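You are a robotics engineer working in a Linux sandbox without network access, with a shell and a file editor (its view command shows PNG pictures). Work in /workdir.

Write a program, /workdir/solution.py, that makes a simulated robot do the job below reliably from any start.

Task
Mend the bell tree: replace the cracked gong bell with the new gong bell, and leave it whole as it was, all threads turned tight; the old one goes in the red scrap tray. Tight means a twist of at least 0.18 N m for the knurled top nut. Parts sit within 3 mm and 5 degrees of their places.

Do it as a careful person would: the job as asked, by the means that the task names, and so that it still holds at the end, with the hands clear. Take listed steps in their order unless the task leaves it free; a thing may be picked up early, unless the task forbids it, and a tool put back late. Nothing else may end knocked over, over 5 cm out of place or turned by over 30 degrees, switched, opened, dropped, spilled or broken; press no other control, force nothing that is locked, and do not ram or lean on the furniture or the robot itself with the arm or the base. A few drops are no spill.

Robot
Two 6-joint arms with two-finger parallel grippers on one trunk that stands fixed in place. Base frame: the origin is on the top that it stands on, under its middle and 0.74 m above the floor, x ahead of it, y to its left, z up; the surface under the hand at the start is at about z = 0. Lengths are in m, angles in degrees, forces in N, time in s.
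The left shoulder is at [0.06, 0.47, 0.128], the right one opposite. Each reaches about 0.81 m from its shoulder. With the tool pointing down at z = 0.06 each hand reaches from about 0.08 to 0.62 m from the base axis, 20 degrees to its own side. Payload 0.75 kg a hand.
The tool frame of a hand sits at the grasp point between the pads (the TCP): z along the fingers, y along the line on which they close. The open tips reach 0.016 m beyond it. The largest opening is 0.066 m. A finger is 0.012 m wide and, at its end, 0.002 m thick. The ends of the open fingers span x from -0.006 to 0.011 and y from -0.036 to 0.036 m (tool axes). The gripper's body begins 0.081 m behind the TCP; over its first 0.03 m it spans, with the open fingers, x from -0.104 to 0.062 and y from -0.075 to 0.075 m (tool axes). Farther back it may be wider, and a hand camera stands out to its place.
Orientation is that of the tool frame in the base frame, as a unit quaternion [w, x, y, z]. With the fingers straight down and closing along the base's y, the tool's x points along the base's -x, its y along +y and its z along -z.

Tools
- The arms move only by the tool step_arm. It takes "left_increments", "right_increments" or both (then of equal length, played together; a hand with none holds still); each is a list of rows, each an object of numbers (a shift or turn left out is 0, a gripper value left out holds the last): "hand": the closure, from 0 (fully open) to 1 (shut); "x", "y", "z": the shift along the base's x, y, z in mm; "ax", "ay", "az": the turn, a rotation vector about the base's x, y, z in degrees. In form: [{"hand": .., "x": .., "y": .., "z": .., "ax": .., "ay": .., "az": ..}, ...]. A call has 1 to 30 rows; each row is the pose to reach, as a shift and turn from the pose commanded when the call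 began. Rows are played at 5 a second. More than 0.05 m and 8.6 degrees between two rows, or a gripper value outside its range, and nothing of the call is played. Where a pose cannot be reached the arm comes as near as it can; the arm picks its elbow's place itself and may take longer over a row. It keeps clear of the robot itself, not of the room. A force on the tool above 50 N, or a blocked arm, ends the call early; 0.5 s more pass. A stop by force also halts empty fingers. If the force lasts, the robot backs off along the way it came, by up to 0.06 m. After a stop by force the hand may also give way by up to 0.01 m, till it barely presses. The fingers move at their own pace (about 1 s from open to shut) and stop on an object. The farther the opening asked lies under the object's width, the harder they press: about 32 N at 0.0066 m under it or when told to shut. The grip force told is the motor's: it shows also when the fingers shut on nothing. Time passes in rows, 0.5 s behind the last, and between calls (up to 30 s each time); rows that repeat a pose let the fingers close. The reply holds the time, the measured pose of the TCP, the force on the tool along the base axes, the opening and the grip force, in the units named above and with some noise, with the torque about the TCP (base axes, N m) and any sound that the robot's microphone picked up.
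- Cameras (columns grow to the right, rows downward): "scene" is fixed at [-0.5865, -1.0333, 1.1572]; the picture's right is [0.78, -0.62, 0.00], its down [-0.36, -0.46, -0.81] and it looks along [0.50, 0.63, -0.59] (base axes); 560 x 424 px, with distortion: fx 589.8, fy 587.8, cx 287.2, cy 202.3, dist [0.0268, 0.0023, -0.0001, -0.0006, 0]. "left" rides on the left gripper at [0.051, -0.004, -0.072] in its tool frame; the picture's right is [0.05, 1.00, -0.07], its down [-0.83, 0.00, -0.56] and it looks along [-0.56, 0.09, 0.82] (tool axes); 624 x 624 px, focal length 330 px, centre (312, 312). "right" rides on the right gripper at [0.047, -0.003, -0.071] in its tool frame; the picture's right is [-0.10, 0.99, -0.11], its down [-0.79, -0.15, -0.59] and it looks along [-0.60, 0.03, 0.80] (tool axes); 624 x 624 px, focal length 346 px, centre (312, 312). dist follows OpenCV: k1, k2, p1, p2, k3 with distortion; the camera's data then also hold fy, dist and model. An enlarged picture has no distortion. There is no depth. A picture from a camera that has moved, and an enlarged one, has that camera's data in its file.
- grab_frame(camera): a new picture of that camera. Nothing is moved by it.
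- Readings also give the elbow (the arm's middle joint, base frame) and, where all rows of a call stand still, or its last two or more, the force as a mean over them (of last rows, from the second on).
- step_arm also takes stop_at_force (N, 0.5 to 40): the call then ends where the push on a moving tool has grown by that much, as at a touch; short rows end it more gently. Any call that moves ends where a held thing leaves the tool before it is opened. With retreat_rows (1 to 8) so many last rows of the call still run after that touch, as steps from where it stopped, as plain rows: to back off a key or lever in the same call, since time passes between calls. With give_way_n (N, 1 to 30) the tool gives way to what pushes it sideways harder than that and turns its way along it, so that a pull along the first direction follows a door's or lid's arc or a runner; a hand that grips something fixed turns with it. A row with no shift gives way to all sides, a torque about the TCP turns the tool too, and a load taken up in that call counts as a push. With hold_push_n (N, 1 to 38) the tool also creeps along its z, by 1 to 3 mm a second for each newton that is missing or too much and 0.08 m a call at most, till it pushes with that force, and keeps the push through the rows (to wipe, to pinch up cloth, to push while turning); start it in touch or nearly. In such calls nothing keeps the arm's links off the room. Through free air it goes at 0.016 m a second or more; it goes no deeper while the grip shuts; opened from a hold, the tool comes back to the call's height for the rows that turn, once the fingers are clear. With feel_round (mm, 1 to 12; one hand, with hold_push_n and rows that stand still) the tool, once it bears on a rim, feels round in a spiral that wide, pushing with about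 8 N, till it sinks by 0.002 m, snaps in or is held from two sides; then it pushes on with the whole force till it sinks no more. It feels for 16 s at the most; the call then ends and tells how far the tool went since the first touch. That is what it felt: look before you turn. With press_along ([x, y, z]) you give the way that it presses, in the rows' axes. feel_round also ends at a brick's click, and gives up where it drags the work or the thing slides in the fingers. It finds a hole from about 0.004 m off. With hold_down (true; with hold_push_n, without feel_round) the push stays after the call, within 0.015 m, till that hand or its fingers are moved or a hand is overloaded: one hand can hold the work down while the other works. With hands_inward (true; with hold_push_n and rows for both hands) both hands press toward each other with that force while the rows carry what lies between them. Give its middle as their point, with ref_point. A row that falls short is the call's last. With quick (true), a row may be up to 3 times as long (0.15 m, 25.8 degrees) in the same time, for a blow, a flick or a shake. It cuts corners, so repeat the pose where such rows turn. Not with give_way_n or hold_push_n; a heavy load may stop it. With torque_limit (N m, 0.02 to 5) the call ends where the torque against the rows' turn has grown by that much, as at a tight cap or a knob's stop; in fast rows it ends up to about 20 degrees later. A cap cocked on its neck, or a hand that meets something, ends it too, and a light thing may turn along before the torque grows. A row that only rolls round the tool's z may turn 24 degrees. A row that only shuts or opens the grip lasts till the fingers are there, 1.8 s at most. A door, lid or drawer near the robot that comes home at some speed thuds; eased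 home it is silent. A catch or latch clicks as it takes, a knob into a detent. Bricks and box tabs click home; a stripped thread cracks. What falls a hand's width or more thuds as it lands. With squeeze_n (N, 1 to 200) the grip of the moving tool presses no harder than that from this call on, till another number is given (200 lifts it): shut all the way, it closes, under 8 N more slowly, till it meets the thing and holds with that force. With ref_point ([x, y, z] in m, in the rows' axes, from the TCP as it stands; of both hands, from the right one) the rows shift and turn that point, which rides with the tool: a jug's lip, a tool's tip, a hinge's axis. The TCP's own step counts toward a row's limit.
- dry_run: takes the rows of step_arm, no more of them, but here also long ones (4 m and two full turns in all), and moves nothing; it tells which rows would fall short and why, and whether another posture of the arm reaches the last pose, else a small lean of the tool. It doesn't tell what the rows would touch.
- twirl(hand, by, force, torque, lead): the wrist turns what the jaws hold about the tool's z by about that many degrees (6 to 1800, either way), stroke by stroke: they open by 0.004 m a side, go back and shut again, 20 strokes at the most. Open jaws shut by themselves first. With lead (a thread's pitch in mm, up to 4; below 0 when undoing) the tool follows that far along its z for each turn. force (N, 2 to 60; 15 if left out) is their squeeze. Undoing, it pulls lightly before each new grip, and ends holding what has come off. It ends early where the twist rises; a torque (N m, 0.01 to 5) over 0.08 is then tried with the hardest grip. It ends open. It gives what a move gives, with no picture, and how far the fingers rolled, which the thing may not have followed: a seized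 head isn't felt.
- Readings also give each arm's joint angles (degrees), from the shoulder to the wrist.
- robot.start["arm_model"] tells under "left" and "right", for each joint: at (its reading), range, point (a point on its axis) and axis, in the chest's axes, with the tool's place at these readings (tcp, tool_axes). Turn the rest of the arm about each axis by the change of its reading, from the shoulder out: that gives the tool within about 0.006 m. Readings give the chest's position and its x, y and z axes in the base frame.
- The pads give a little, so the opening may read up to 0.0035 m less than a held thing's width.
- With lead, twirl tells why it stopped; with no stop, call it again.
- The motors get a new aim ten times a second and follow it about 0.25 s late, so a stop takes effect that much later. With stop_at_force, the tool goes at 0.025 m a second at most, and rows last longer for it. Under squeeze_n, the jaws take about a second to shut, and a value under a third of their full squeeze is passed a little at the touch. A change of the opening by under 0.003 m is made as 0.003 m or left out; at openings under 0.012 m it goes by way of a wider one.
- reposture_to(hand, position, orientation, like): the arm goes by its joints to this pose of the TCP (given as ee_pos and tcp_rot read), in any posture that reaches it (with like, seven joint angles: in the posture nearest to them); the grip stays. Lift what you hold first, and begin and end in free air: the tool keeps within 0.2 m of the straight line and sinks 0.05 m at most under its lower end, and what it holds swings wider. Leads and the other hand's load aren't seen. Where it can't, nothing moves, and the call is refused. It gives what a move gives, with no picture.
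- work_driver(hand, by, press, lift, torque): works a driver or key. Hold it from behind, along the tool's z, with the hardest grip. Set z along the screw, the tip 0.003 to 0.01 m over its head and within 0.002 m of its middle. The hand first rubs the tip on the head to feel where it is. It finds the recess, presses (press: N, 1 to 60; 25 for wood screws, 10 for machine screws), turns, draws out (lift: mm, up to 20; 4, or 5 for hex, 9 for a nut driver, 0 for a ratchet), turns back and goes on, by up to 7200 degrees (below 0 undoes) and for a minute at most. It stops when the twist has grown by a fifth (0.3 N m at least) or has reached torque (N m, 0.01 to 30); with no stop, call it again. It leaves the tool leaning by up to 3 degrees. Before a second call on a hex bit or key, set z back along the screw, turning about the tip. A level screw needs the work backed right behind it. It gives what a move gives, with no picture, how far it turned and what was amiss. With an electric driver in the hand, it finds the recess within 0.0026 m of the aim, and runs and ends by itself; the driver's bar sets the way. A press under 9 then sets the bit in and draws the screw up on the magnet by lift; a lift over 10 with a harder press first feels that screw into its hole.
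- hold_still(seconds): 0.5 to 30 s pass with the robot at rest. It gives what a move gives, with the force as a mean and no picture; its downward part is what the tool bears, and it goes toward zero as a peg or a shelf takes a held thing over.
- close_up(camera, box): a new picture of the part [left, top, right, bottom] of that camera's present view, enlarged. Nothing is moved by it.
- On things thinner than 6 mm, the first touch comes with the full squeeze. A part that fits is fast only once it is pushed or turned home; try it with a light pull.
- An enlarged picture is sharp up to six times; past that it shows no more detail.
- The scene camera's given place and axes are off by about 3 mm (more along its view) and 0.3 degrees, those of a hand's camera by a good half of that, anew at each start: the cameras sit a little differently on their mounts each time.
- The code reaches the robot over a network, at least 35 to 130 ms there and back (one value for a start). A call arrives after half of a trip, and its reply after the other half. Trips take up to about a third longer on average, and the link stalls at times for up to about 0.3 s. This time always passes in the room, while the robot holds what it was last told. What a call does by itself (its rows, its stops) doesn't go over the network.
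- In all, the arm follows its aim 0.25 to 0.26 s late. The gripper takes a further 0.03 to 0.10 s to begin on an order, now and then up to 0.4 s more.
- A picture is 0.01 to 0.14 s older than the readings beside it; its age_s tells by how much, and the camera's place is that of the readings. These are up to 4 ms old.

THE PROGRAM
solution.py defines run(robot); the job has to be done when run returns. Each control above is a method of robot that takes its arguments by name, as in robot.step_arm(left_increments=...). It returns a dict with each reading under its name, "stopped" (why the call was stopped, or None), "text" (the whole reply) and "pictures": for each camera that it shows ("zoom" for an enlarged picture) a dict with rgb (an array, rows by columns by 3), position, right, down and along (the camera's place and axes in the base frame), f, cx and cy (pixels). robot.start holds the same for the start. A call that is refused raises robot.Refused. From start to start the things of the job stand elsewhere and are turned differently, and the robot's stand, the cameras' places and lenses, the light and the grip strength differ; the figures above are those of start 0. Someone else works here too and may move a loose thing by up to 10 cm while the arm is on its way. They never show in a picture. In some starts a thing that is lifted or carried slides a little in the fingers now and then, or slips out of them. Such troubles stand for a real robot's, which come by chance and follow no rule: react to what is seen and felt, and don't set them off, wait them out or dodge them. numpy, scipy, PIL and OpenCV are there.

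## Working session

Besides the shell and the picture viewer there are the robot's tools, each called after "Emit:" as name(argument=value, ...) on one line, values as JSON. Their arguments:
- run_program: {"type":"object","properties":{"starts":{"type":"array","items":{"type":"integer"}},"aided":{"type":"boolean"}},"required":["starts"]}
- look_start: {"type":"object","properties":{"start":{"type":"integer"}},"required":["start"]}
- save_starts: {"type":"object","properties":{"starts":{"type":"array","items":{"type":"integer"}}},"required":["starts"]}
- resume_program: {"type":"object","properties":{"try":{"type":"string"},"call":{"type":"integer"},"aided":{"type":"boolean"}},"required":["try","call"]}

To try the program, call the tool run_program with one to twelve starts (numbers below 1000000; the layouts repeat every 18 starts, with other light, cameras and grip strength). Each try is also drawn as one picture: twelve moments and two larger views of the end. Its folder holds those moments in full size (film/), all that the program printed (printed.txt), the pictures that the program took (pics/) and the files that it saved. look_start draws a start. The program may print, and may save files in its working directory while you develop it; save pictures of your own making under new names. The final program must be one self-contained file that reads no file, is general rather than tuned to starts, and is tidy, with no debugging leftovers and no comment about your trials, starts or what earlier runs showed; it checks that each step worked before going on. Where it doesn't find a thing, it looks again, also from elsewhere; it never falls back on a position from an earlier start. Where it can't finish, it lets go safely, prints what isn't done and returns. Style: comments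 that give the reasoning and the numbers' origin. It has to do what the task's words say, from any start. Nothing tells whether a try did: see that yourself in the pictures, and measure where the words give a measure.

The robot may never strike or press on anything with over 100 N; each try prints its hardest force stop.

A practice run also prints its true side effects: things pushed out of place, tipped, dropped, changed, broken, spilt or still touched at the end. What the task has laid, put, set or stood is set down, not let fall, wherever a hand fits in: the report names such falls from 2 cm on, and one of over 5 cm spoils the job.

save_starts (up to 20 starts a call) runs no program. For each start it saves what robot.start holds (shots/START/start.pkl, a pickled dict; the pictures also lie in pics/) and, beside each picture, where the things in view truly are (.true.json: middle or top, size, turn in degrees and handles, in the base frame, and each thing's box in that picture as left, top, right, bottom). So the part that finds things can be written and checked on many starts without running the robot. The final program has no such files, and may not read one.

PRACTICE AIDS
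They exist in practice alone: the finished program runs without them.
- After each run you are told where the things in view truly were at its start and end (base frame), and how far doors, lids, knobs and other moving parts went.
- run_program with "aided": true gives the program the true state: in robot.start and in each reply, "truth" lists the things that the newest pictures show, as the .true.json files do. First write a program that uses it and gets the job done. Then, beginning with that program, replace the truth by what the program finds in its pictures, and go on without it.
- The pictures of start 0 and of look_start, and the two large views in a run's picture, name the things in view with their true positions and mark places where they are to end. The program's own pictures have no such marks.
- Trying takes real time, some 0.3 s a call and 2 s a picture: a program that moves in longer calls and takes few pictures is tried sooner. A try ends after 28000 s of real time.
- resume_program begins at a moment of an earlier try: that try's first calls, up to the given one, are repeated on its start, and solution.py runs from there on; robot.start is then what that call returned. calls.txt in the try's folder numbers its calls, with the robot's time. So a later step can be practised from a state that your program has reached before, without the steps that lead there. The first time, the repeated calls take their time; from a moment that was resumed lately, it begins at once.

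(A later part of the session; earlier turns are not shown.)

```bash
cd /workdir; ls; ls dev runs; wc -l dev/*.py; cat dev/core.py
```

```text
dev
pics
runs
shots
solution.py
start0
dev:
P.pkl
__pycache__
a10.py
a4.pkl
a4.py
a4b.py
a9.pkl
a9.py
base.py
brief.sh
calib.py
core.py
dbg.py
drv.py
e1.py
e10.py
e11.py
e12.py
e13.py
e2.py
e3.py
e4.py
e5.py
e6.py
e7.py
e8.py
e9.py
exp.py
fing.py
fing2.py
job.py
kin.py
lay.py
m1.py
m2.py
m3.py
m4.py
m5.py
mont.py
old
plot.py
rect.py
state.pkl
t1.py
util.py
vis0.py
vis1.py

runs:
002_start6
004_start6
005_start0
005_start6
006_start6
007_start0
007_start11
007_start2
007_start3
008_start6
009_start0
009_start11
009_start6
010_start6
011_start6
012_start6
013_start6
014_start6
015_start6
016_start6
017_start6
018_start6
019_start0
019_start1
019_start11
019_start2
019_start3
019_start8
020_start1
020_start6
021_start1
021_start2
021_start6
022_start1
022_start6
023_start1
024_start2
024_start3
024_start6
024_start8
    23 dev/a10.py
    24 dev/a4.py
    29 dev/a4b.py
    41 dev/a9.py
    53 dev/base.py
    62 dev/calib.py
   591 dev/core.py
    30 dev/dbg.py
    35 dev/drv.py
    16 dev/e1.py
    20 dev/e10.py
    18 dev/e11.py
    25 dev/e12.py
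    10 dev/e13.py
    30 dev/e2.py
    30 dev/e3.py
    30 dev/e4.py
    21 dev/e5.py
    37 dev/e6.py
    47 dev/e7.py
    18 dev/e8.py
    14 dev/e9.py
    17 dev/exp.py
    50 dev/fing.py
    59 dev/fing2.py
   519 dev/job.py
    50 dev/kin.py
     9 dev/lay.py
    11 dev/m1.py
     9 dev/m2.py
    24 dev/m3.py
     7 dev/m4.py
    15 dev/m5.py
    15 dev/mont.py
    16 dev/plot.py
    18 dev/rect.py
    10 dev/t1.py
     8 dev/util.py
   128 dev/vis0.py
   157 dev/vis1.py
  2326 total
import copy

import cv2
import numpy as np
from scipy.interpolate import PchipInterpolator
from scipy.optimize import least_squares
from scipy.spatial.transform import Rotation

MM = 0.001
UP = np.array([0.0, 0.0, 1.0])
norm = np.linalg.norm


class Trouble(Exception):
    """A step did not work and cannot be put right."""


class Missed(Trouble):
    """A part is not in the fingers as it should be. It has to be looked for and taken anew."""


def unit(v):
    return v / norm(v, axis=-1, keepdims=True)


def turn(rotvec):
    return cv2.Rodrigues(np.asarray(rotvec, float))[0]


def turn_between(a, b):
    """Rotation vector (base axes) that takes orientation a to orientation b."""
    return Rotation.from_matrix(b @ a.T).as_rotvec()


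def axes_about(axis):
    """Any orthonormal frame whose z is the given axis."""
    x = unit(np.cross([0, 1, 0] if abs(axis[1]) < 0.9 else [0, 0, 1], axis))
    return np.c_[x, np.cross(axis, x), axis]


def bell(size):
    """Outline of a bell, from the largest (0) to the smallest (4)."""
    flare = 43.3 - 5.78 * size
    dome = PchipInterpolator(range(7), [(1, 0), (0.981, 5), (0.901, 9), (0.767, 13), (0.598, 16), (0.383, 18.5), (0, 21.1)])
    profile = np.r_[dome(np.linspace(0, 6, 13)) * [flare, 1] + [9.7, 0], [(9.7, 33.4), (9.4, 33.8)]]
    return profile, [(9.7 + flare, 0, EDGE), (9.4, 33.8, EDGE), (4.35, 33.8, EDGE),
                     (9.7 + 0.986 * flare, 3.8, GROOVE), (9.7 + 0.935 * flare, 7.46, GROOVE)]


EDGE, GROOVE = 0, 1
NUT = ([(12.65, 0), (12.65, 13.4), (7.8, 15.5), (5.95, 18.4), (8.8, 23.2), (8.8, 27.1), (3.9, 33), (1.45, 38.7)],
       [(12.65, 0, EDGE), (12.65, 13.4, EDGE), (1.45, 38.7, EDGE)])
FOOT = ([(61.2, 0), (62.7, 3.2), (62.7, 13), (61.2, 16.3), (52, 18), (49.1, 23)], [])
ROD = ([(3.9, 20), (3.9, 187.3), (2.85, 189)], [(2.85, 189, EDGE)])
ROD_TIP = 189 * MM


class Shape:
    """Outlines stacked on one axis, given as pairs of outline and height."""

    def __init__(self, stack):
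        profiles = [np.array(profile) * MM + [0, z] for (profile, _), z in stack]
        self.circles = [(r * MM, h * MM + z, kind) for (_, circles), z in stack for r, h, kind in circles]
        ends = np.ravel([profile[[0, -1], 1] for profile in profiles])
        self.top = ends.max()
        self.z = np.unique(np.r_[np.arange(ends.min(), self.top, 1.5 * MM), ends])
        self.r = np.max([np.interp(self.z, profile[:, 1], profile[:, 0], 0, 0) for profile in profiles], axis=0)
        skin = []
        for profile in profiles:
            sides = np.diff(profile, axis=0)
            slopes = np.arctan2(-sides[:, 0], sides[:, 1])
            for corner, side, slope, following in zip(profile, sides, slopes, np.r_[slopes[1:], slopes[-1]]):
                skin += [(*(corner + t * side), slope) for t in np.linspace(0, 1, int(norm(side) / (0.3 * MM)) + 2)]
                skin += [(*(corner + side), angle) for angle in np.arange(slope, following, 0.004)]
        self.skin = np.array(skin)

    def contour(self, eye, step):
        """Points of the lines that show from `eye`, about `step` apart, with their tangents and kinds."""
        r, z, slope = self.skin.T
        cosine = (r - np.tan(slope) * (eye[2] - z)) / max(norm(eye[:2]), 1e-6)
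        grazed = np.abs(cosine) < 1
        angle = np.arctan2(eye[1], eye[0]) + np.outer([1, -1], np.arccos(cosine[grazed])).ravel()
        r, z, slope = np.tile(self.skin[grazed], (2, 1)).T
        points = ring(r, z, angle)
        keep = np.unique(np.round(points / step), axis=0, return_index=True)[1]
        lines = [(points[keep], np.cross(ring(np.cos(slope), np.sin(slope), angle), eye - points)[keep], np.full(len(keep), EDGE))]
        for r, z, kind in self.circles:
            angle = np.linspace(0, 2 * np.pi, max(8, int(2 * np.pi * r / step)), endpoint=False)
            lines.append((ring(r, z, angle), ring(1, 0, angle + np.pi / 2), np.full(len(angle), kind)))
        points, tangents, kinds = map(np.concatenate, zip(*lines))
        shown = ~self.hides(points, eye)
        return points[shown], unit(tangents[shown]), kinds[shown]

    def hides(self, points, eye):
        t = (self.z - points[:, 2:]) / (eye[2] - points[:, 2:] + 1e-9)
        x, y = (points[:, [i]] + t * (eye[i] - points[:, [i]]) for i in (0, 1))
        return ((t > 1e-4) & (t < 1) & (np.hypot(x, y) < self.r - 0.3 * MM)).any(1)


def ring(r, z, angle):
    return np.stack(np.broadcast_arrays(r * np.cos(angle), r * np.sin(angle), z), -1)


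class Body:
    """A turned shape at a place: the middle of its underside, its axis, its size."""

    def __init__(self, shape, origin, axis=UP, scale=1.0):
        self.shape, self.origin, self.axis = shape, np.array(origin, float), np.array(axis, float)
        self.scale, self.match, self.shown = scale, 0.0, 0.0

    def moved(self, p, R=np.eye(3)):
        return Body(self.shape, p + R @ self.origin, R @ self.axis, self.scale)

    def hull(self, margin=0.0):
        points = ring(self.shape.r[:, None] * self.scale + margin, self.shape.z[:, None] * self.scale, np.arange(32) * np.pi / 16)
        return self.origin + points.reshape(-1, 3) @ axes_about(self.axis).T

    def at(self, height):
        return self.origin + self.axis * self.scale * height


FINGER = np.array([[13.12, 10.29, -3.29], [9.14, 1.42, 16.71], [9.14, -0.1, 16.71], [-0.62, -0.24, 16.46], [-9.69, 2.29, -8.54]]) * MM
OPENING = 0.066


class View:
    """A picture with its camera's place."""

    def __init__(self, picture):
        self.c = np.array(picture['position'], float)
        self.R = Rotation.from_matrix([picture['right'], picture['down'], picture['along']]).as_matrix()
        self.f = np.array([picture['f'], picture.get('fy', picture['f'])])
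        self.mid = np.array([picture['cx'], picture['cy']]) - 0.5
        self.rgb = np.ascontiguousarray(picture['rgb'], 'u1')
        if 'dist' in picture:
            K = np.array([[self.f[0], 0, self.mid[0]], [0, self.f[1], self.mid[1]], [0, 0, 1]])
            self.rgb = cv2.undistort(self.rgb, K, np.array(picture['dist'], float))
        self.lin = cv2.GaussianBlur(self.rgb.astype('f4'), (0, 0), 0.7)
        self.free = np.pad(np.ones(np.array(self.rgb.shape[:2]) - 8, 'u1'), 4)

    def px(self, points):
        d = (points - self.c) @ self.R.T
        return self.mid + self.f * d[..., :2] / np.maximum(d[..., 2:], 1e-3)

    def ray(self, uv):
        d = (np.asarray(uv, float) - self.mid) / self.f
        return unit(np.concatenate([d, np.ones_like(d[..., :1])], -1) @ self.R)

    def on_level(self, uv, z):
        d = self.ray(uv)
        return self.c + d * (z - self.c[2]) / np.minimum(d[..., 2:], -1e-3)

    def sample(self, uv, image=None):
        uv = uv.astype('f4')
        return cv2.remap(self.lin if image is None else image, uv[..., 0], uv[..., 1], cv2.INTER_LINEAR,
                         borderMode=cv2.BORDER_REPLICATE)

    def shows(self, uv):
        uv = np.clip(np.round(uv), 0, np.array(self.free.shape[::-1]) - 1).astype(int)
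        return self.free[uv[..., 1], uv[..., 0]] > 0

    def colours(self):
        """The picture relative to the grey of the table, which takes out the camera's cast and exposure."""
        rgb = cv2.GaussianBlur(self.lin, (0, 0), 1.2) + 1
        pixels = rgb[self.free > 0][::7]
        grey = pixels[(np.ptp(pixels, axis=1) < 0.3 * pixels.max(1)) & (pixels.max(1) > 50)]
        return rgb / np.median(grey if len(grey) > 100 else pixels, axis=0)

    def blank(self, points):
        cv2.fillPoly(self.free, [np.round(self.px(points)).astype('i4')], 0)

    def without(self, *bodies):
        rest = copy.copy(self)
        rest.free = self.free.copy()
        for body in bodies:
            outline = np.clip(np.round(self.px(body.hull(1.5 * MM))), -9999, 9999).astype('i4')
            cv2.fillConvexPoly(rest.free, cv2.convexHull(outline), 0)
        return rest


def edges(view, body, reach, spacing=5):
    """Looks for the body's outline in a picture, up to `reach` pixels from where it is expected."""
    F = axes_about(body.axis)
    eye = F.T @ (view.c - body.origin) / body.scale
    step = max(0.4 * MM, spacing * norm(eye - UP * body.shape.top * 0.7) / view.f[0])
    P, T, K = body.shape.contour(eye, step)
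    W = body.origin + body.scale * P @ F.T
    seen = view.shows(view.px(W))
    if seen.sum() < 10:
        return None
    T, K, W = T[seen], K[seen], W[seen]
    uv = view.px(W)
    t = unit(view.px(W + 1e-4 * T @ F.T) - uv)
    n = np.c_[-t[:, 1], t[:, 0]]
    k = np.arange(-np.ceil(2 * reach) - 2, np.ceil(2 * reach) + 2.1, 0.5)
    line = uv[:, None] + k[:, None] * n[:, None]
    I = np.mean([view.sample(line + a * t[:, None]) for a in (-2, -1, 0, 1, 2)], axis=0)
    edge = norm(I[:, 6:-2] - I[:, 2:-6], axis=2)
    grey = I.sum(2)
    groove = np.maximum(0, np.minimum(grey[:, 8:], grey[:, :-8]) - grey[:, 4:-4])
    g = np.where(K[:, None] == 1, groove, edge) / (I.mean((1, 2))[:, None] + 20)
    k = k[5:-5]
    peak = (g[:, 1:-1] >= g[:, 2:]) & (g[:, 1:-1] > g[:, :-2])
    strength = peak * g[:, 1:-1] ** 2 / (g[:, 1:-1] ** 2 + 0.15 ** 2)
    best = (strength * (1 + g[:, 1:-1]) * np.exp(-0.5 * (k / reach) ** 2)).argmax(1)
    i = np.arange(len(best))
    g0, g1, g2 = g[i, best], g[i, best + 1], g[i, best + 2]
    d = k[best] + 0.25 * np.clip((g2 - g0) / (2 * g1 - g0 - g2 + 1e-9), -1, 1)
    return dict(W=W, uv=uv, n=n, d=d, w=strength[i, best], K=K, shown=seen.mean())


def fit(views, body, shift=0.02, lean=0.1, size=1e-6, reaches=(12, 9, 6, 4, 3, 2, 1.5, 1.2), pivot=0.0):
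    """Moves a body until its outline lies on the edges in the pictures."""
    prior = np.r_[np.broadcast_to(shift, 3), lean, lean, size]
    F = axes_about(body.axis)
    x = np.zeros(6)

    def placed(x):
        axis, scale = unit(body.axis + F[:, :2] @ x[3:5]), body.scale * (1 + x[5])
        return Body(body.shape, body.at(pivot) + x[:3] - axis * scale * pivot, axis, scale)

    for reach in reaches:
        now = placed(x)
        found = [(v, e) for v in views for e in [edges(v, now, reach)] if e]
        if not found:
            return now
        A = []
        for view, e in found:
            arm = e['W'] - now.at(pivot)
            motions = [*np.eye(3), np.cross(F[:, 1], arm), np.cross(-F[:, 0], arm), arm]
            A.append(np.array([((view.px(e['W'] + 1e-5 * m) - e['uv']) * e['n']).sum(1) / 1e-5 for m in motions]).T)
        A = np.vstack(A)
        d, strength = (np.concatenate([e[key] for _, e in found]) for key in 'dw')
        dx = np.zeros(6)
        for width in np.geomspace(reach, max(0.5, reach / 4), 5):
            w = strength / (1 + ((d - A @ dx) / width) ** 2) ** 2 / 4
            dx = np.linalg.solve((A.T * w) @ A + np.diag(prior ** -2.0), (A.T * w) @ d - x / prior ** 2)
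        x = x + dx
    result = placed(x)
    result.match = float(np.mean(strength * np.exp(-0.5 * ((d - A @ dx) / (reaches[-1] / 1.5)) ** 2)))
    result.shown = max(e['shown'] for _, e in found)
    return result


def best_of(bodies):
    return max(bodies, key=lambda body: body.match, default=None)


def slide(view, body, span=50):
    """Slides the body's outline over the picture, up to `span` pixels each way, to where it lies best."""
    e = edges(view, body, 1, 6)
    if not e:
        return body
    image = cv2.GaussianBlur(np.log(view.lin + 20), (0, 0), 1.0)
    gx, gy = cv2.Sobel(image, cv2.CV_32F, 1, 0) / 4, cv2.Sobel(image, cv2.CV_32F, 0, 1) / 4
    total = (gx ** 2 + gy ** 2).sum(2)
    bins = np.round(np.arctan2(e['n'][:, 1], e['n'][:, 0]) / (np.pi / 8)).astype(int) % 8
    score = np.zeros((2 * span + 1,) * 2, 'f4')
    for b in range(8):
        agree = ((gx * np.cos(b * np.pi / 8) + gy * np.sin(b * np.pi / 8)) ** 2).sum(2) / (total + 0.1 ** 2)
        agree = cv2.GaussianBlur(cv2.dilate((agree ** 3 * view.free).astype('f4'), np.ones((3, 3))), (0, 0), 1.5)
        agree = np.pad(agree, span, constant_values=0.05)
        for u, v in np.round(e['uv'][(bins == b) & (e['K'] != 1)]).astype(int):
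            score += agree[v:v + 2 * span + 1, u:u + 2 * span + 1]
    v, u = np.unravel_index(score.argmax(), score.shape)
    centre = e['uv'].mean(0)
    Q = turn(np.cross(view.ray(centre), view.ray(centre + [u - span, v - span])))
    return Body(body.shape, view.c + Q @ (body.origin - view.c), Q @ body.axis, body.scale)


JOINTS = [0, 1, 3, 4, 5, 6]
SOFTNESS = np.radians([1.3, 0.46, 0.52, 2.0, 0.95, 4.0])
SAG = np.radians([0, 0.5, -0.6, 0, 1.2, 0])


class Arm:
    def __init__(self, robot, side, start):
        self.robot, self.side = robot, side
        model = start['arm_model'][side]
        chest = np.array(start['chest position'])
        self.rest = np.radians(model['at'])[JOINTS]
        self.limits = np.radians(model['range'])[JOINTS]
        self.points = np.array(model['point'])[JOINTS] + chest
        self.axes = unit(np.array(model['axis'])[JOINTS])
        self.tcp = np.array(model['tcp']) + chest
        self.tool = Rotation.from_matrix(np.array(model['tool_axes']).T).as_matrix()
        self.shoulder = self.points[1]
        self.offsets = np.zeros(6)
        self.lead = np.zeros(6)
        self.take(start)
        view = View(start['pictures'][side])
        self.mount, self.mount_axes = self.tool.T @ (view.c - self.tcp), view.R @ self.tool
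        self.eye, self.camera_axes = self.mount, self.mount_axes
        self.sightings = []
        self.held = None
        self.find_fingers(view)
        self.finger_eye = self.eye

    def find_fingers(self, view):
        points, along = [], []
        for a, b, count in zip(FINGER, FINGER[1:], (16, 2, 8, 16)):
            points += [a + (b - a) * (i + 1) / (count + 1) + [0, OPENING / 2, 0] for i in range(count)]
            along += [unit(b - a)] * count
        points, along = np.r_[points, np.array(points) * [1, -1, 1]], np.r_[along, np.array(along) * [-1, 1, -1]]
        view.R = self.camera_axes
        for reach in (16, 12, 8, 5, 3, 2):
            view.c = self.eye
            uv = view.px(points)
            t = unit(view.px(points + 1e-4 * along) - uv)
            n = np.c_[-t[:, 1], t[:, 0]]
            k = np.arange(-2 * reach, 2 * reach + 0.1, 0.5)
            grey = view.sample(uv[:, None] + k[:, None] * n[:, None]).mean(2)
            rise, k = grey[:, 2:] - grey[:, :-2], k[1:-1]
            best = (rise / (grey[:, :-2] + 10) * np.exp(-0.5 * (k / reach) ** 2)).argmax(1)
            near = np.maximum(rise, 0) ** 2 * (np.abs(k - k[best, None]) < 2.6) + 1e-9
            d, top = (near * k).sum(1) / near.sum(1), near.max(1)
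            A = np.array([((view.px(points - 1e-5 * e) - uv) * n).sum(1) / 1e-5 for e in np.eye(3)]).T
            dx = np.zeros(3)
            for width in (reach, reach / 2, reach / 3):
                w = top / (top + 25) / (1 + ((d - A @ dx) / width) ** 2) ** 2
                dx = np.linalg.solve((A.T * w) @ A + np.eye(3) / (2 * MM) ** 2,
                                     (A.T * w) @ d - (self.eye - self.mount) / (2 * MM) ** 2)
            self.eye = self.eye + dx

    def chain(self, q):
        R, t, points, axes = np.eye(3), np.zeros(3), [], []
        for point, axis, angle in zip(self.points, self.axes, q - self.rest):
            points.append(R @ point + t)
            axes.append(R @ axis)
            R = R @ turn(axis * angle)
            t = points[-1] - R @ point
        return R @ self.tcp + t, R @ self.tool, np.array(points), np.array(axes)

    def solve(self, p, R, q):
        """Joint readings at which the tool truly has this pose, and by how much they miss it."""
        for _ in range(60):
            p1, R1, points, axes = self.chain(q + self.offsets)
            error = np.r_[p - p1, 0.2 * turn_between(R1, R)]
            if norm(error) < 1e-5:
                break
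            J = np.r_[np.cross(axes, p1 - points).T, 0.2 * axes.T]
            dq = np.linalg.solve(J.T @ J + 1e-5 * np.eye(6), J.T @ error)
            q = np.clip(q + dq * min(1, 0.3 / np.abs(dq).max()), *self.limits.T)
        return q, norm(error)

    def take(self, reply):
        self.reply = reply
        q = coarse = np.radians(self.read('joint angles'))[JOINTS]
        R = Rotation.from_quat(np.roll(self.read('tcp_rot'), -1)).as_matrix()
        for _ in range(2):
            p1, R1, points, axes = self.chain(q)
            elbow = np.cross(axes, points[2] - points).T * [1, 1, 0, 0, 0, 0]
            A = np.r_[np.cross(axes, p1 - points).T / 1e-4, axes.T / 2e-3, elbow / 2e-4, np.eye(6) / 1e-3]
            b = np.r_[(self.read('ee_pos') - p1) / 1e-4, turn_between(R1, R) / 2e-3,
                      (self.read('elbow') - points[2]) / 2e-4, (coarse - q) / 1e-3]
            q = q + np.linalg.lstsq(A, b, rcond=None)[0]
        self.q = q

    def read(self, name):
        return np.array(self.reply[f'{self.side}_{name}'])

    def pose(self, q=None):
        return self.chain((self.q if q is None else q) + self.offsets)[:2]

    def band(self, q):
        """Middle and half width of the band in which the motors' aim can lead the joints without moving them."""
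        out = norm((self.chain(q)[2][4] - self.shoulder)[:2])
        return (-SOFTNESS * [0, 1.35 * out, 0.12, 0, 0, 0], SOFTNESS * [0.09, 3.5 * out, 0.78, 0.06, 0.2, 0.02])

    def torques(self):
        force = self.reply.get(f'{self.side}_mean force', self.read('ft_force'))
        _, _, points, axes = self.chain(self.q)
        return np.cross(axes, points[4] - points) @ force + axes @ self.read('wrist_torque')

    def call(self, name, **arguments):
        self.take(getattr(self.robot, name)(**arguments))
        middle, width = self.band(self.q)
        lead = -SOFTNESS * self.torques() - middle
        self.lead = middle + lead / 3 + np.clip(lead, -width, width) * 2 / 3
        if self.held and self.read('gripper_width') < 0.012:
            self.held = None
            raise Missed('a part left the fingers')
        return self.reply

    def rows(self, rows, **options):
        return self.call('step_arm', **{f'{self.side}_increments': rows}, **options)

    def aim(self, aims, opening=None, **options):
        """Plays joint aims as rows, in as many calls as it takes. False if a call was stopped."""
        last = self.q + self.lead
        aims = [*np.linspace(last, aims[0], int(np.abs(aims[0] - last).sum() / np.radians(4)) + 2)[1:-1], *aims]
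        for batch in np.array_split(aims, (len(aims) + 22) // 23):
            p0, R0 = self.chain(last - SAG)[:2]
            rows = []
            for last in batch:
                p, R = self.chain(last - SAG)[:2]
                rows.append(dict(zip(('x', 'y', 'z', 'ax', 'ay', 'az'),
                                     np.r_[(p - p0) / MM, np.degrees(turn_between(R0, R))].tolist())))
            if opening is not None:
                rows[0]['hand'] = float(1 - opening / OPENING)
            if self.rows(rows, **options)['stopped']:
                return False
        return True

    def play(self, path, wait=2, free=True, **options):
        aims, last, way = [], self.q, np.zeros(6)
        for q in path:
            way = np.clip(way + (q - last) / np.radians(0.02), -1, 1)
            middle, width = self.band(q)
            aims.append(q + middle + way * width)
            last = q
        done = self.aim(aims + aims[-1:] * wait, **options)
        if done and free:
            dragged = np.sign(self.q - last) * (np.abs(self.q - last) > np.radians([0.04, 0.04, 0.06, 0.1, 0.06, 0.2]))
            self.lead = middle + np.where(way == 0, dragged, way) * width
        return done

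    def relax(self, **options):
        return self.play([self.q], **options)

    def facing(self, p, tilt=0.0, roll=0.0):
        """Tool orientation at p: fingers down, leaning away from the shoulder by tilt, camera toward the shoulder."""
        azimuth = np.arctan2(*(p - self.shoulder)[1::-1])
        return turn(UP * azimuth) @ turn([0, -np.radians(tilt), 0]) @ np.diag([-1.0, 1, -1]) @ turn(UP * np.radians(roll))

    def tilt_for(self, *points, stretch=0.575):
        """Least lean of the tool (degrees) that keeps the wrist within `stretch` of the shoulder at all these points."""
        length = norm(self.tcp - self.points[4])
        for tilt in range(60):
            if all(norm(p - length * self.facing(p, tilt)[:, 2] - self.shoulder) <= stretch for p in points):
                break
        return tilt

    def beside(self, p, back=0.0, side=0.0, up=0.0):
        """A point given as seen from the shoulder: short of p, to its left, above it."""
        out = unit((p - self.shoulder) * [1, 1, 0])
        return p - back * out + side * np.cross(UP, out) + up * UP

    def line(self, p, R, step=0.025, q=None):
        q = self.q if q is None else q
        p0, R0 = self.pose(q)
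        rotvec = turn_between(R0, R)
        count = int(np.ceil(max(norm(p - p0) / step, norm(rotvec) / np.radians(6), 1)))
        path = []
        for t in np.arange(1, count + 1) / count:
            q, miss = self.solve(p0 + t * (p - p0), turn(t * rotvec) @ R0, q)
            if miss > 0.02:
                raise Trouble(f'the {self.side} arm cannot reach {np.round(p, 2)}')
            path.append(q)
        return path

    def move(self, p, R=None, step=0.025, **options):
        return self.play(self.line(np.array(p), self.pose()[1] if R is None else R, step), **options)

    def settle(self, p, R, across=0.35 * MM, height=1.0 * MM, tries=12, point=np.zeros(3)):
        for i in range(tries + 1):
            p1, R1, points, axes = self.chain(self.q + self.offsets)
            error = p + R @ point - p1 - R1 @ point
            slack = 1 + i / tries
            levers = np.cross(axes, p1 + R1 @ point - points)[[0, 4], :2]
            dq = np.linalg.solve(levers.T, error[:2])
            dq *= np.abs(dq) * norm(levers, axis=1) > across * slack
            rough = abs(error[2]) > height * slack or norm(turn_between(R1, R) - axes[4] * dq[1]) > np.radians(0.7) * slack
            if i == tries or not (rough or dq.any()):
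                return i, error / MM
            if rough:
                self.move(p, R, wait=2)
            else:
                self.play([self.q + [dq[0], 0, 0, 0, dq[1], 0]], wait=2)

    def roll(self, to=None, push=0.0, step=7.5, wait=2):
        """Rolls the hand about its own axis to this reading of the last joint, while the motors push down (N)."""
        p, _, points, axes = self.chain(self.q)
        first = self.q + self.band(self.q)[0] - push * SOFTNESS * np.cross(axes, p - points)[:, 2]
        last = np.r_[first[:5], first[5] if to is None else np.radians(to)]
        self.aim([*np.linspace(first, last, int(abs(last[5] - first[5]) / np.radians(step)) + 2), *[last] * wait])

    def grip(self, opening, **options):
        self.relax(opening=opening, wait=4, **options)
        self.rows([{'hand': float(1 - opening / OPENING)}] * 3, **options)
        return float(self.read('gripper_width'))

    def look(self, box=None):
        if box is None:
            view = View(self.robot.grab_frame(camera=self.side)['pictures'][self.side])
        else:
            view = View(self.robot.close_up(camera=self.side, box=box)['pictures']['zoom'])
        R = view.R.T @ self.mount_axes
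        view.q = self.solve(view.c - R @ self.mount, R, self.q - self.offsets)[0] + self.offsets
        view.c, view.R = self.eye, self.camera_axes
        E, C, A, B, D = FINGER + [0, self.read('gripper_width') / 2, 0]
        knuckle = C + 1.6 * (E - C)
        outline = np.array([knuckle + [0, 0.1, 0], knuckle, C, A, B, B + 2.6 * (D - B), B + 2.6 * (D - B) + [-0.03, 0.1, 0]])
        outline += np.array([[1, 0, 0], [1, 0, 0], [1, 0, 1], [1, -1, 1], [-1, -1, 1], [-1, -1, 0], [0, 0, 0]]) * 0.7 * MM
        for mirror in (1, -1):
            view.blank(outline * [1, mirror, 1])
        return self.place(view)

    def place(self, view):
        p, R = self.pose(view.q)
        view.c, view.R = p + R @ self.eye, self.camera_axes @ R.T
        return view

    def correct(self, x):
        Q = turn(x[6:9])
        self.offsets = x[:6].copy()
        self.eye = PAD + Q @ (self.finger_eye - PAD) + x[9:12]
        self.camera_axes = self.mount_axes @ Q.T


PAD = np.array([3.5, 0, 11.5]) * MM
ERRORS = np.r_[np.radians([1.5, 0.4, 0.4, 3, 3, 2, 0.15, 0.15, 0.15]), [0.3 * MM] * 3]


def calibrate(arms, tree):
    def misfit(x):
        rows = [[(x[3] - 1) / 0.04]]
        for arm, errors in zip(arms, x[4:].reshape(-1, 12)):
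            arm.correct(errors * ERRORS)
            rows.append(errors)
        for arm in arms:
            for view, middle, axis in arm.sightings:
                arm.place(view)
                off = view.R @ (x[:3] + x[3] * 0.12 * UP - view.c) - x[3] * middle
                rows += [off @ axes_about(unit(middle)) / [0.3 * MM, 0.3 * MM, 0.7 * MM], (axis @ view.R)[:2] / 0.003]
        return np.concatenate(rows)

    x = np.concatenate([tree.origin, [tree.scale]] + [np.r_[arm.offsets, np.zeros(6)] / ERRORS for arm in arms])
    x = least_squares(misfit, x, x_scale='jac').x
    x = least_squares(misfit, x, loss='soft_l1', f_scale=2, x_scale='jac').x
    tree.origin, tree.scale = x[:3], x[3]
    return misfit(x)[len(x) - 3:].reshape(-1, 5)


def tints(rgb):
    """Hue (degrees), saturation and brightness."""
    return cv2.cvtColor(rgb.astype('f4'), cv2.COLOR_RGB2HSV).transpose(2, 0, 1)


def disc(radius):
    return cv2.getStructuringElement(cv2.MORPH_ELLIPSE, (2 * int(radius) + 1,) * 2)


def brass_patches(view, radius):
    hue, saturation, value = tints(view.colours())
    brass = ((hue > 28) & (hue < 70) & (saturation > 0.35) & (value > 0.15)).astype('u1') * view.free
    brass = cv2.morphologyEx(cv2.morphologyEx(brass, cv2.MORPH_CLOSE, disc(radius / 2 + 1)), cv2.MORPH_OPEN, disc(radius))
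    _, _, stats, centres = cv2.connectedComponentsWithStats(brass)
    return [centres[i + 1] for i in np.argsort(-stats[1:, 4])]


class Plan:
    """The table seen from above: each cell's ground, by the vote of the pictures that show it."""

    CELL = 3 * MM
    BARE, RED, GREEN, COLOURED = range(4)

    def __init__(self, views, tree):
        self.places = np.stack(np.meshgrid(np.arange(-0.1, 0.6, self.CELL), np.arange(-0.6, 0.6, self.CELL),
                                           tree.origin[2] + 3 * MM, indexing='ij'), -1)[:, :, 0]
        self.votes = sum(self.flatten(view, [tree]) for view in views)

    def flatten(self, view, standing):
        uv = view.px(self.places)
        hue, saturation, value = tints(view.sample(uv, view.colours()))
        step = cv2.morphologyEx(np.log(value + 0.05), cv2.MORPH_GRADIENT, disc(1))
        bare = (saturation < 0.2) & (value > 0.35) & (cv2.dilate(step, disc(1)) < 0.14)
        red = ((hue > 320) | (hue < 16)) & (saturation > 0.3)
        green = (hue > 100) & (hue < 200) & (saturation > 0.2)
        seen = view.without(*standing).shows(uv) & (unit(self.places - view.c)[..., 2] < -0.5)
        return np.where(np.dstack([bare, red, green, saturation > 0.3]), 1, -1) * seen[..., None]

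    def renew(self, view, standing, spot, radius):
        """Takes in a new picture of the ground round a spot. True if something has been moved there."""
        votes = self.flatten(view, standing)
        votes[..., self.BARE] = np.minimum(self.votes[..., self.BARE], -votes[..., self.COLOURED])
        fresh = (votes[..., self.RED] != 0) & (self.distance(spot) < radius)
        changed = fresh & ((votes > 0) != (self.votes > 0))[..., [self.BARE, self.RED]].any(2)
        self.votes[fresh] = votes[fresh]
        return cv2.erode(changed.astype('u1'), disc(2)).any()

    def distance(self, spot):
        return norm((self.places - spot)[..., :2], axis=-1)

    def room(self, ground):
        """For each cell, how far the ground of this kind reaches all round it."""
        mask = cv2.medianBlur((self.votes[..., ground] > 0).astype('u1'), 3)
        return cv2.distanceTransform(np.pad(mask, 1), cv2.DIST_L2, 5)[1:-1, 1:-1] * self.CELL

    def best(self, merit):
        return self.places[np.unravel_index(merit.argmax(), merit.shape)].copy()
```

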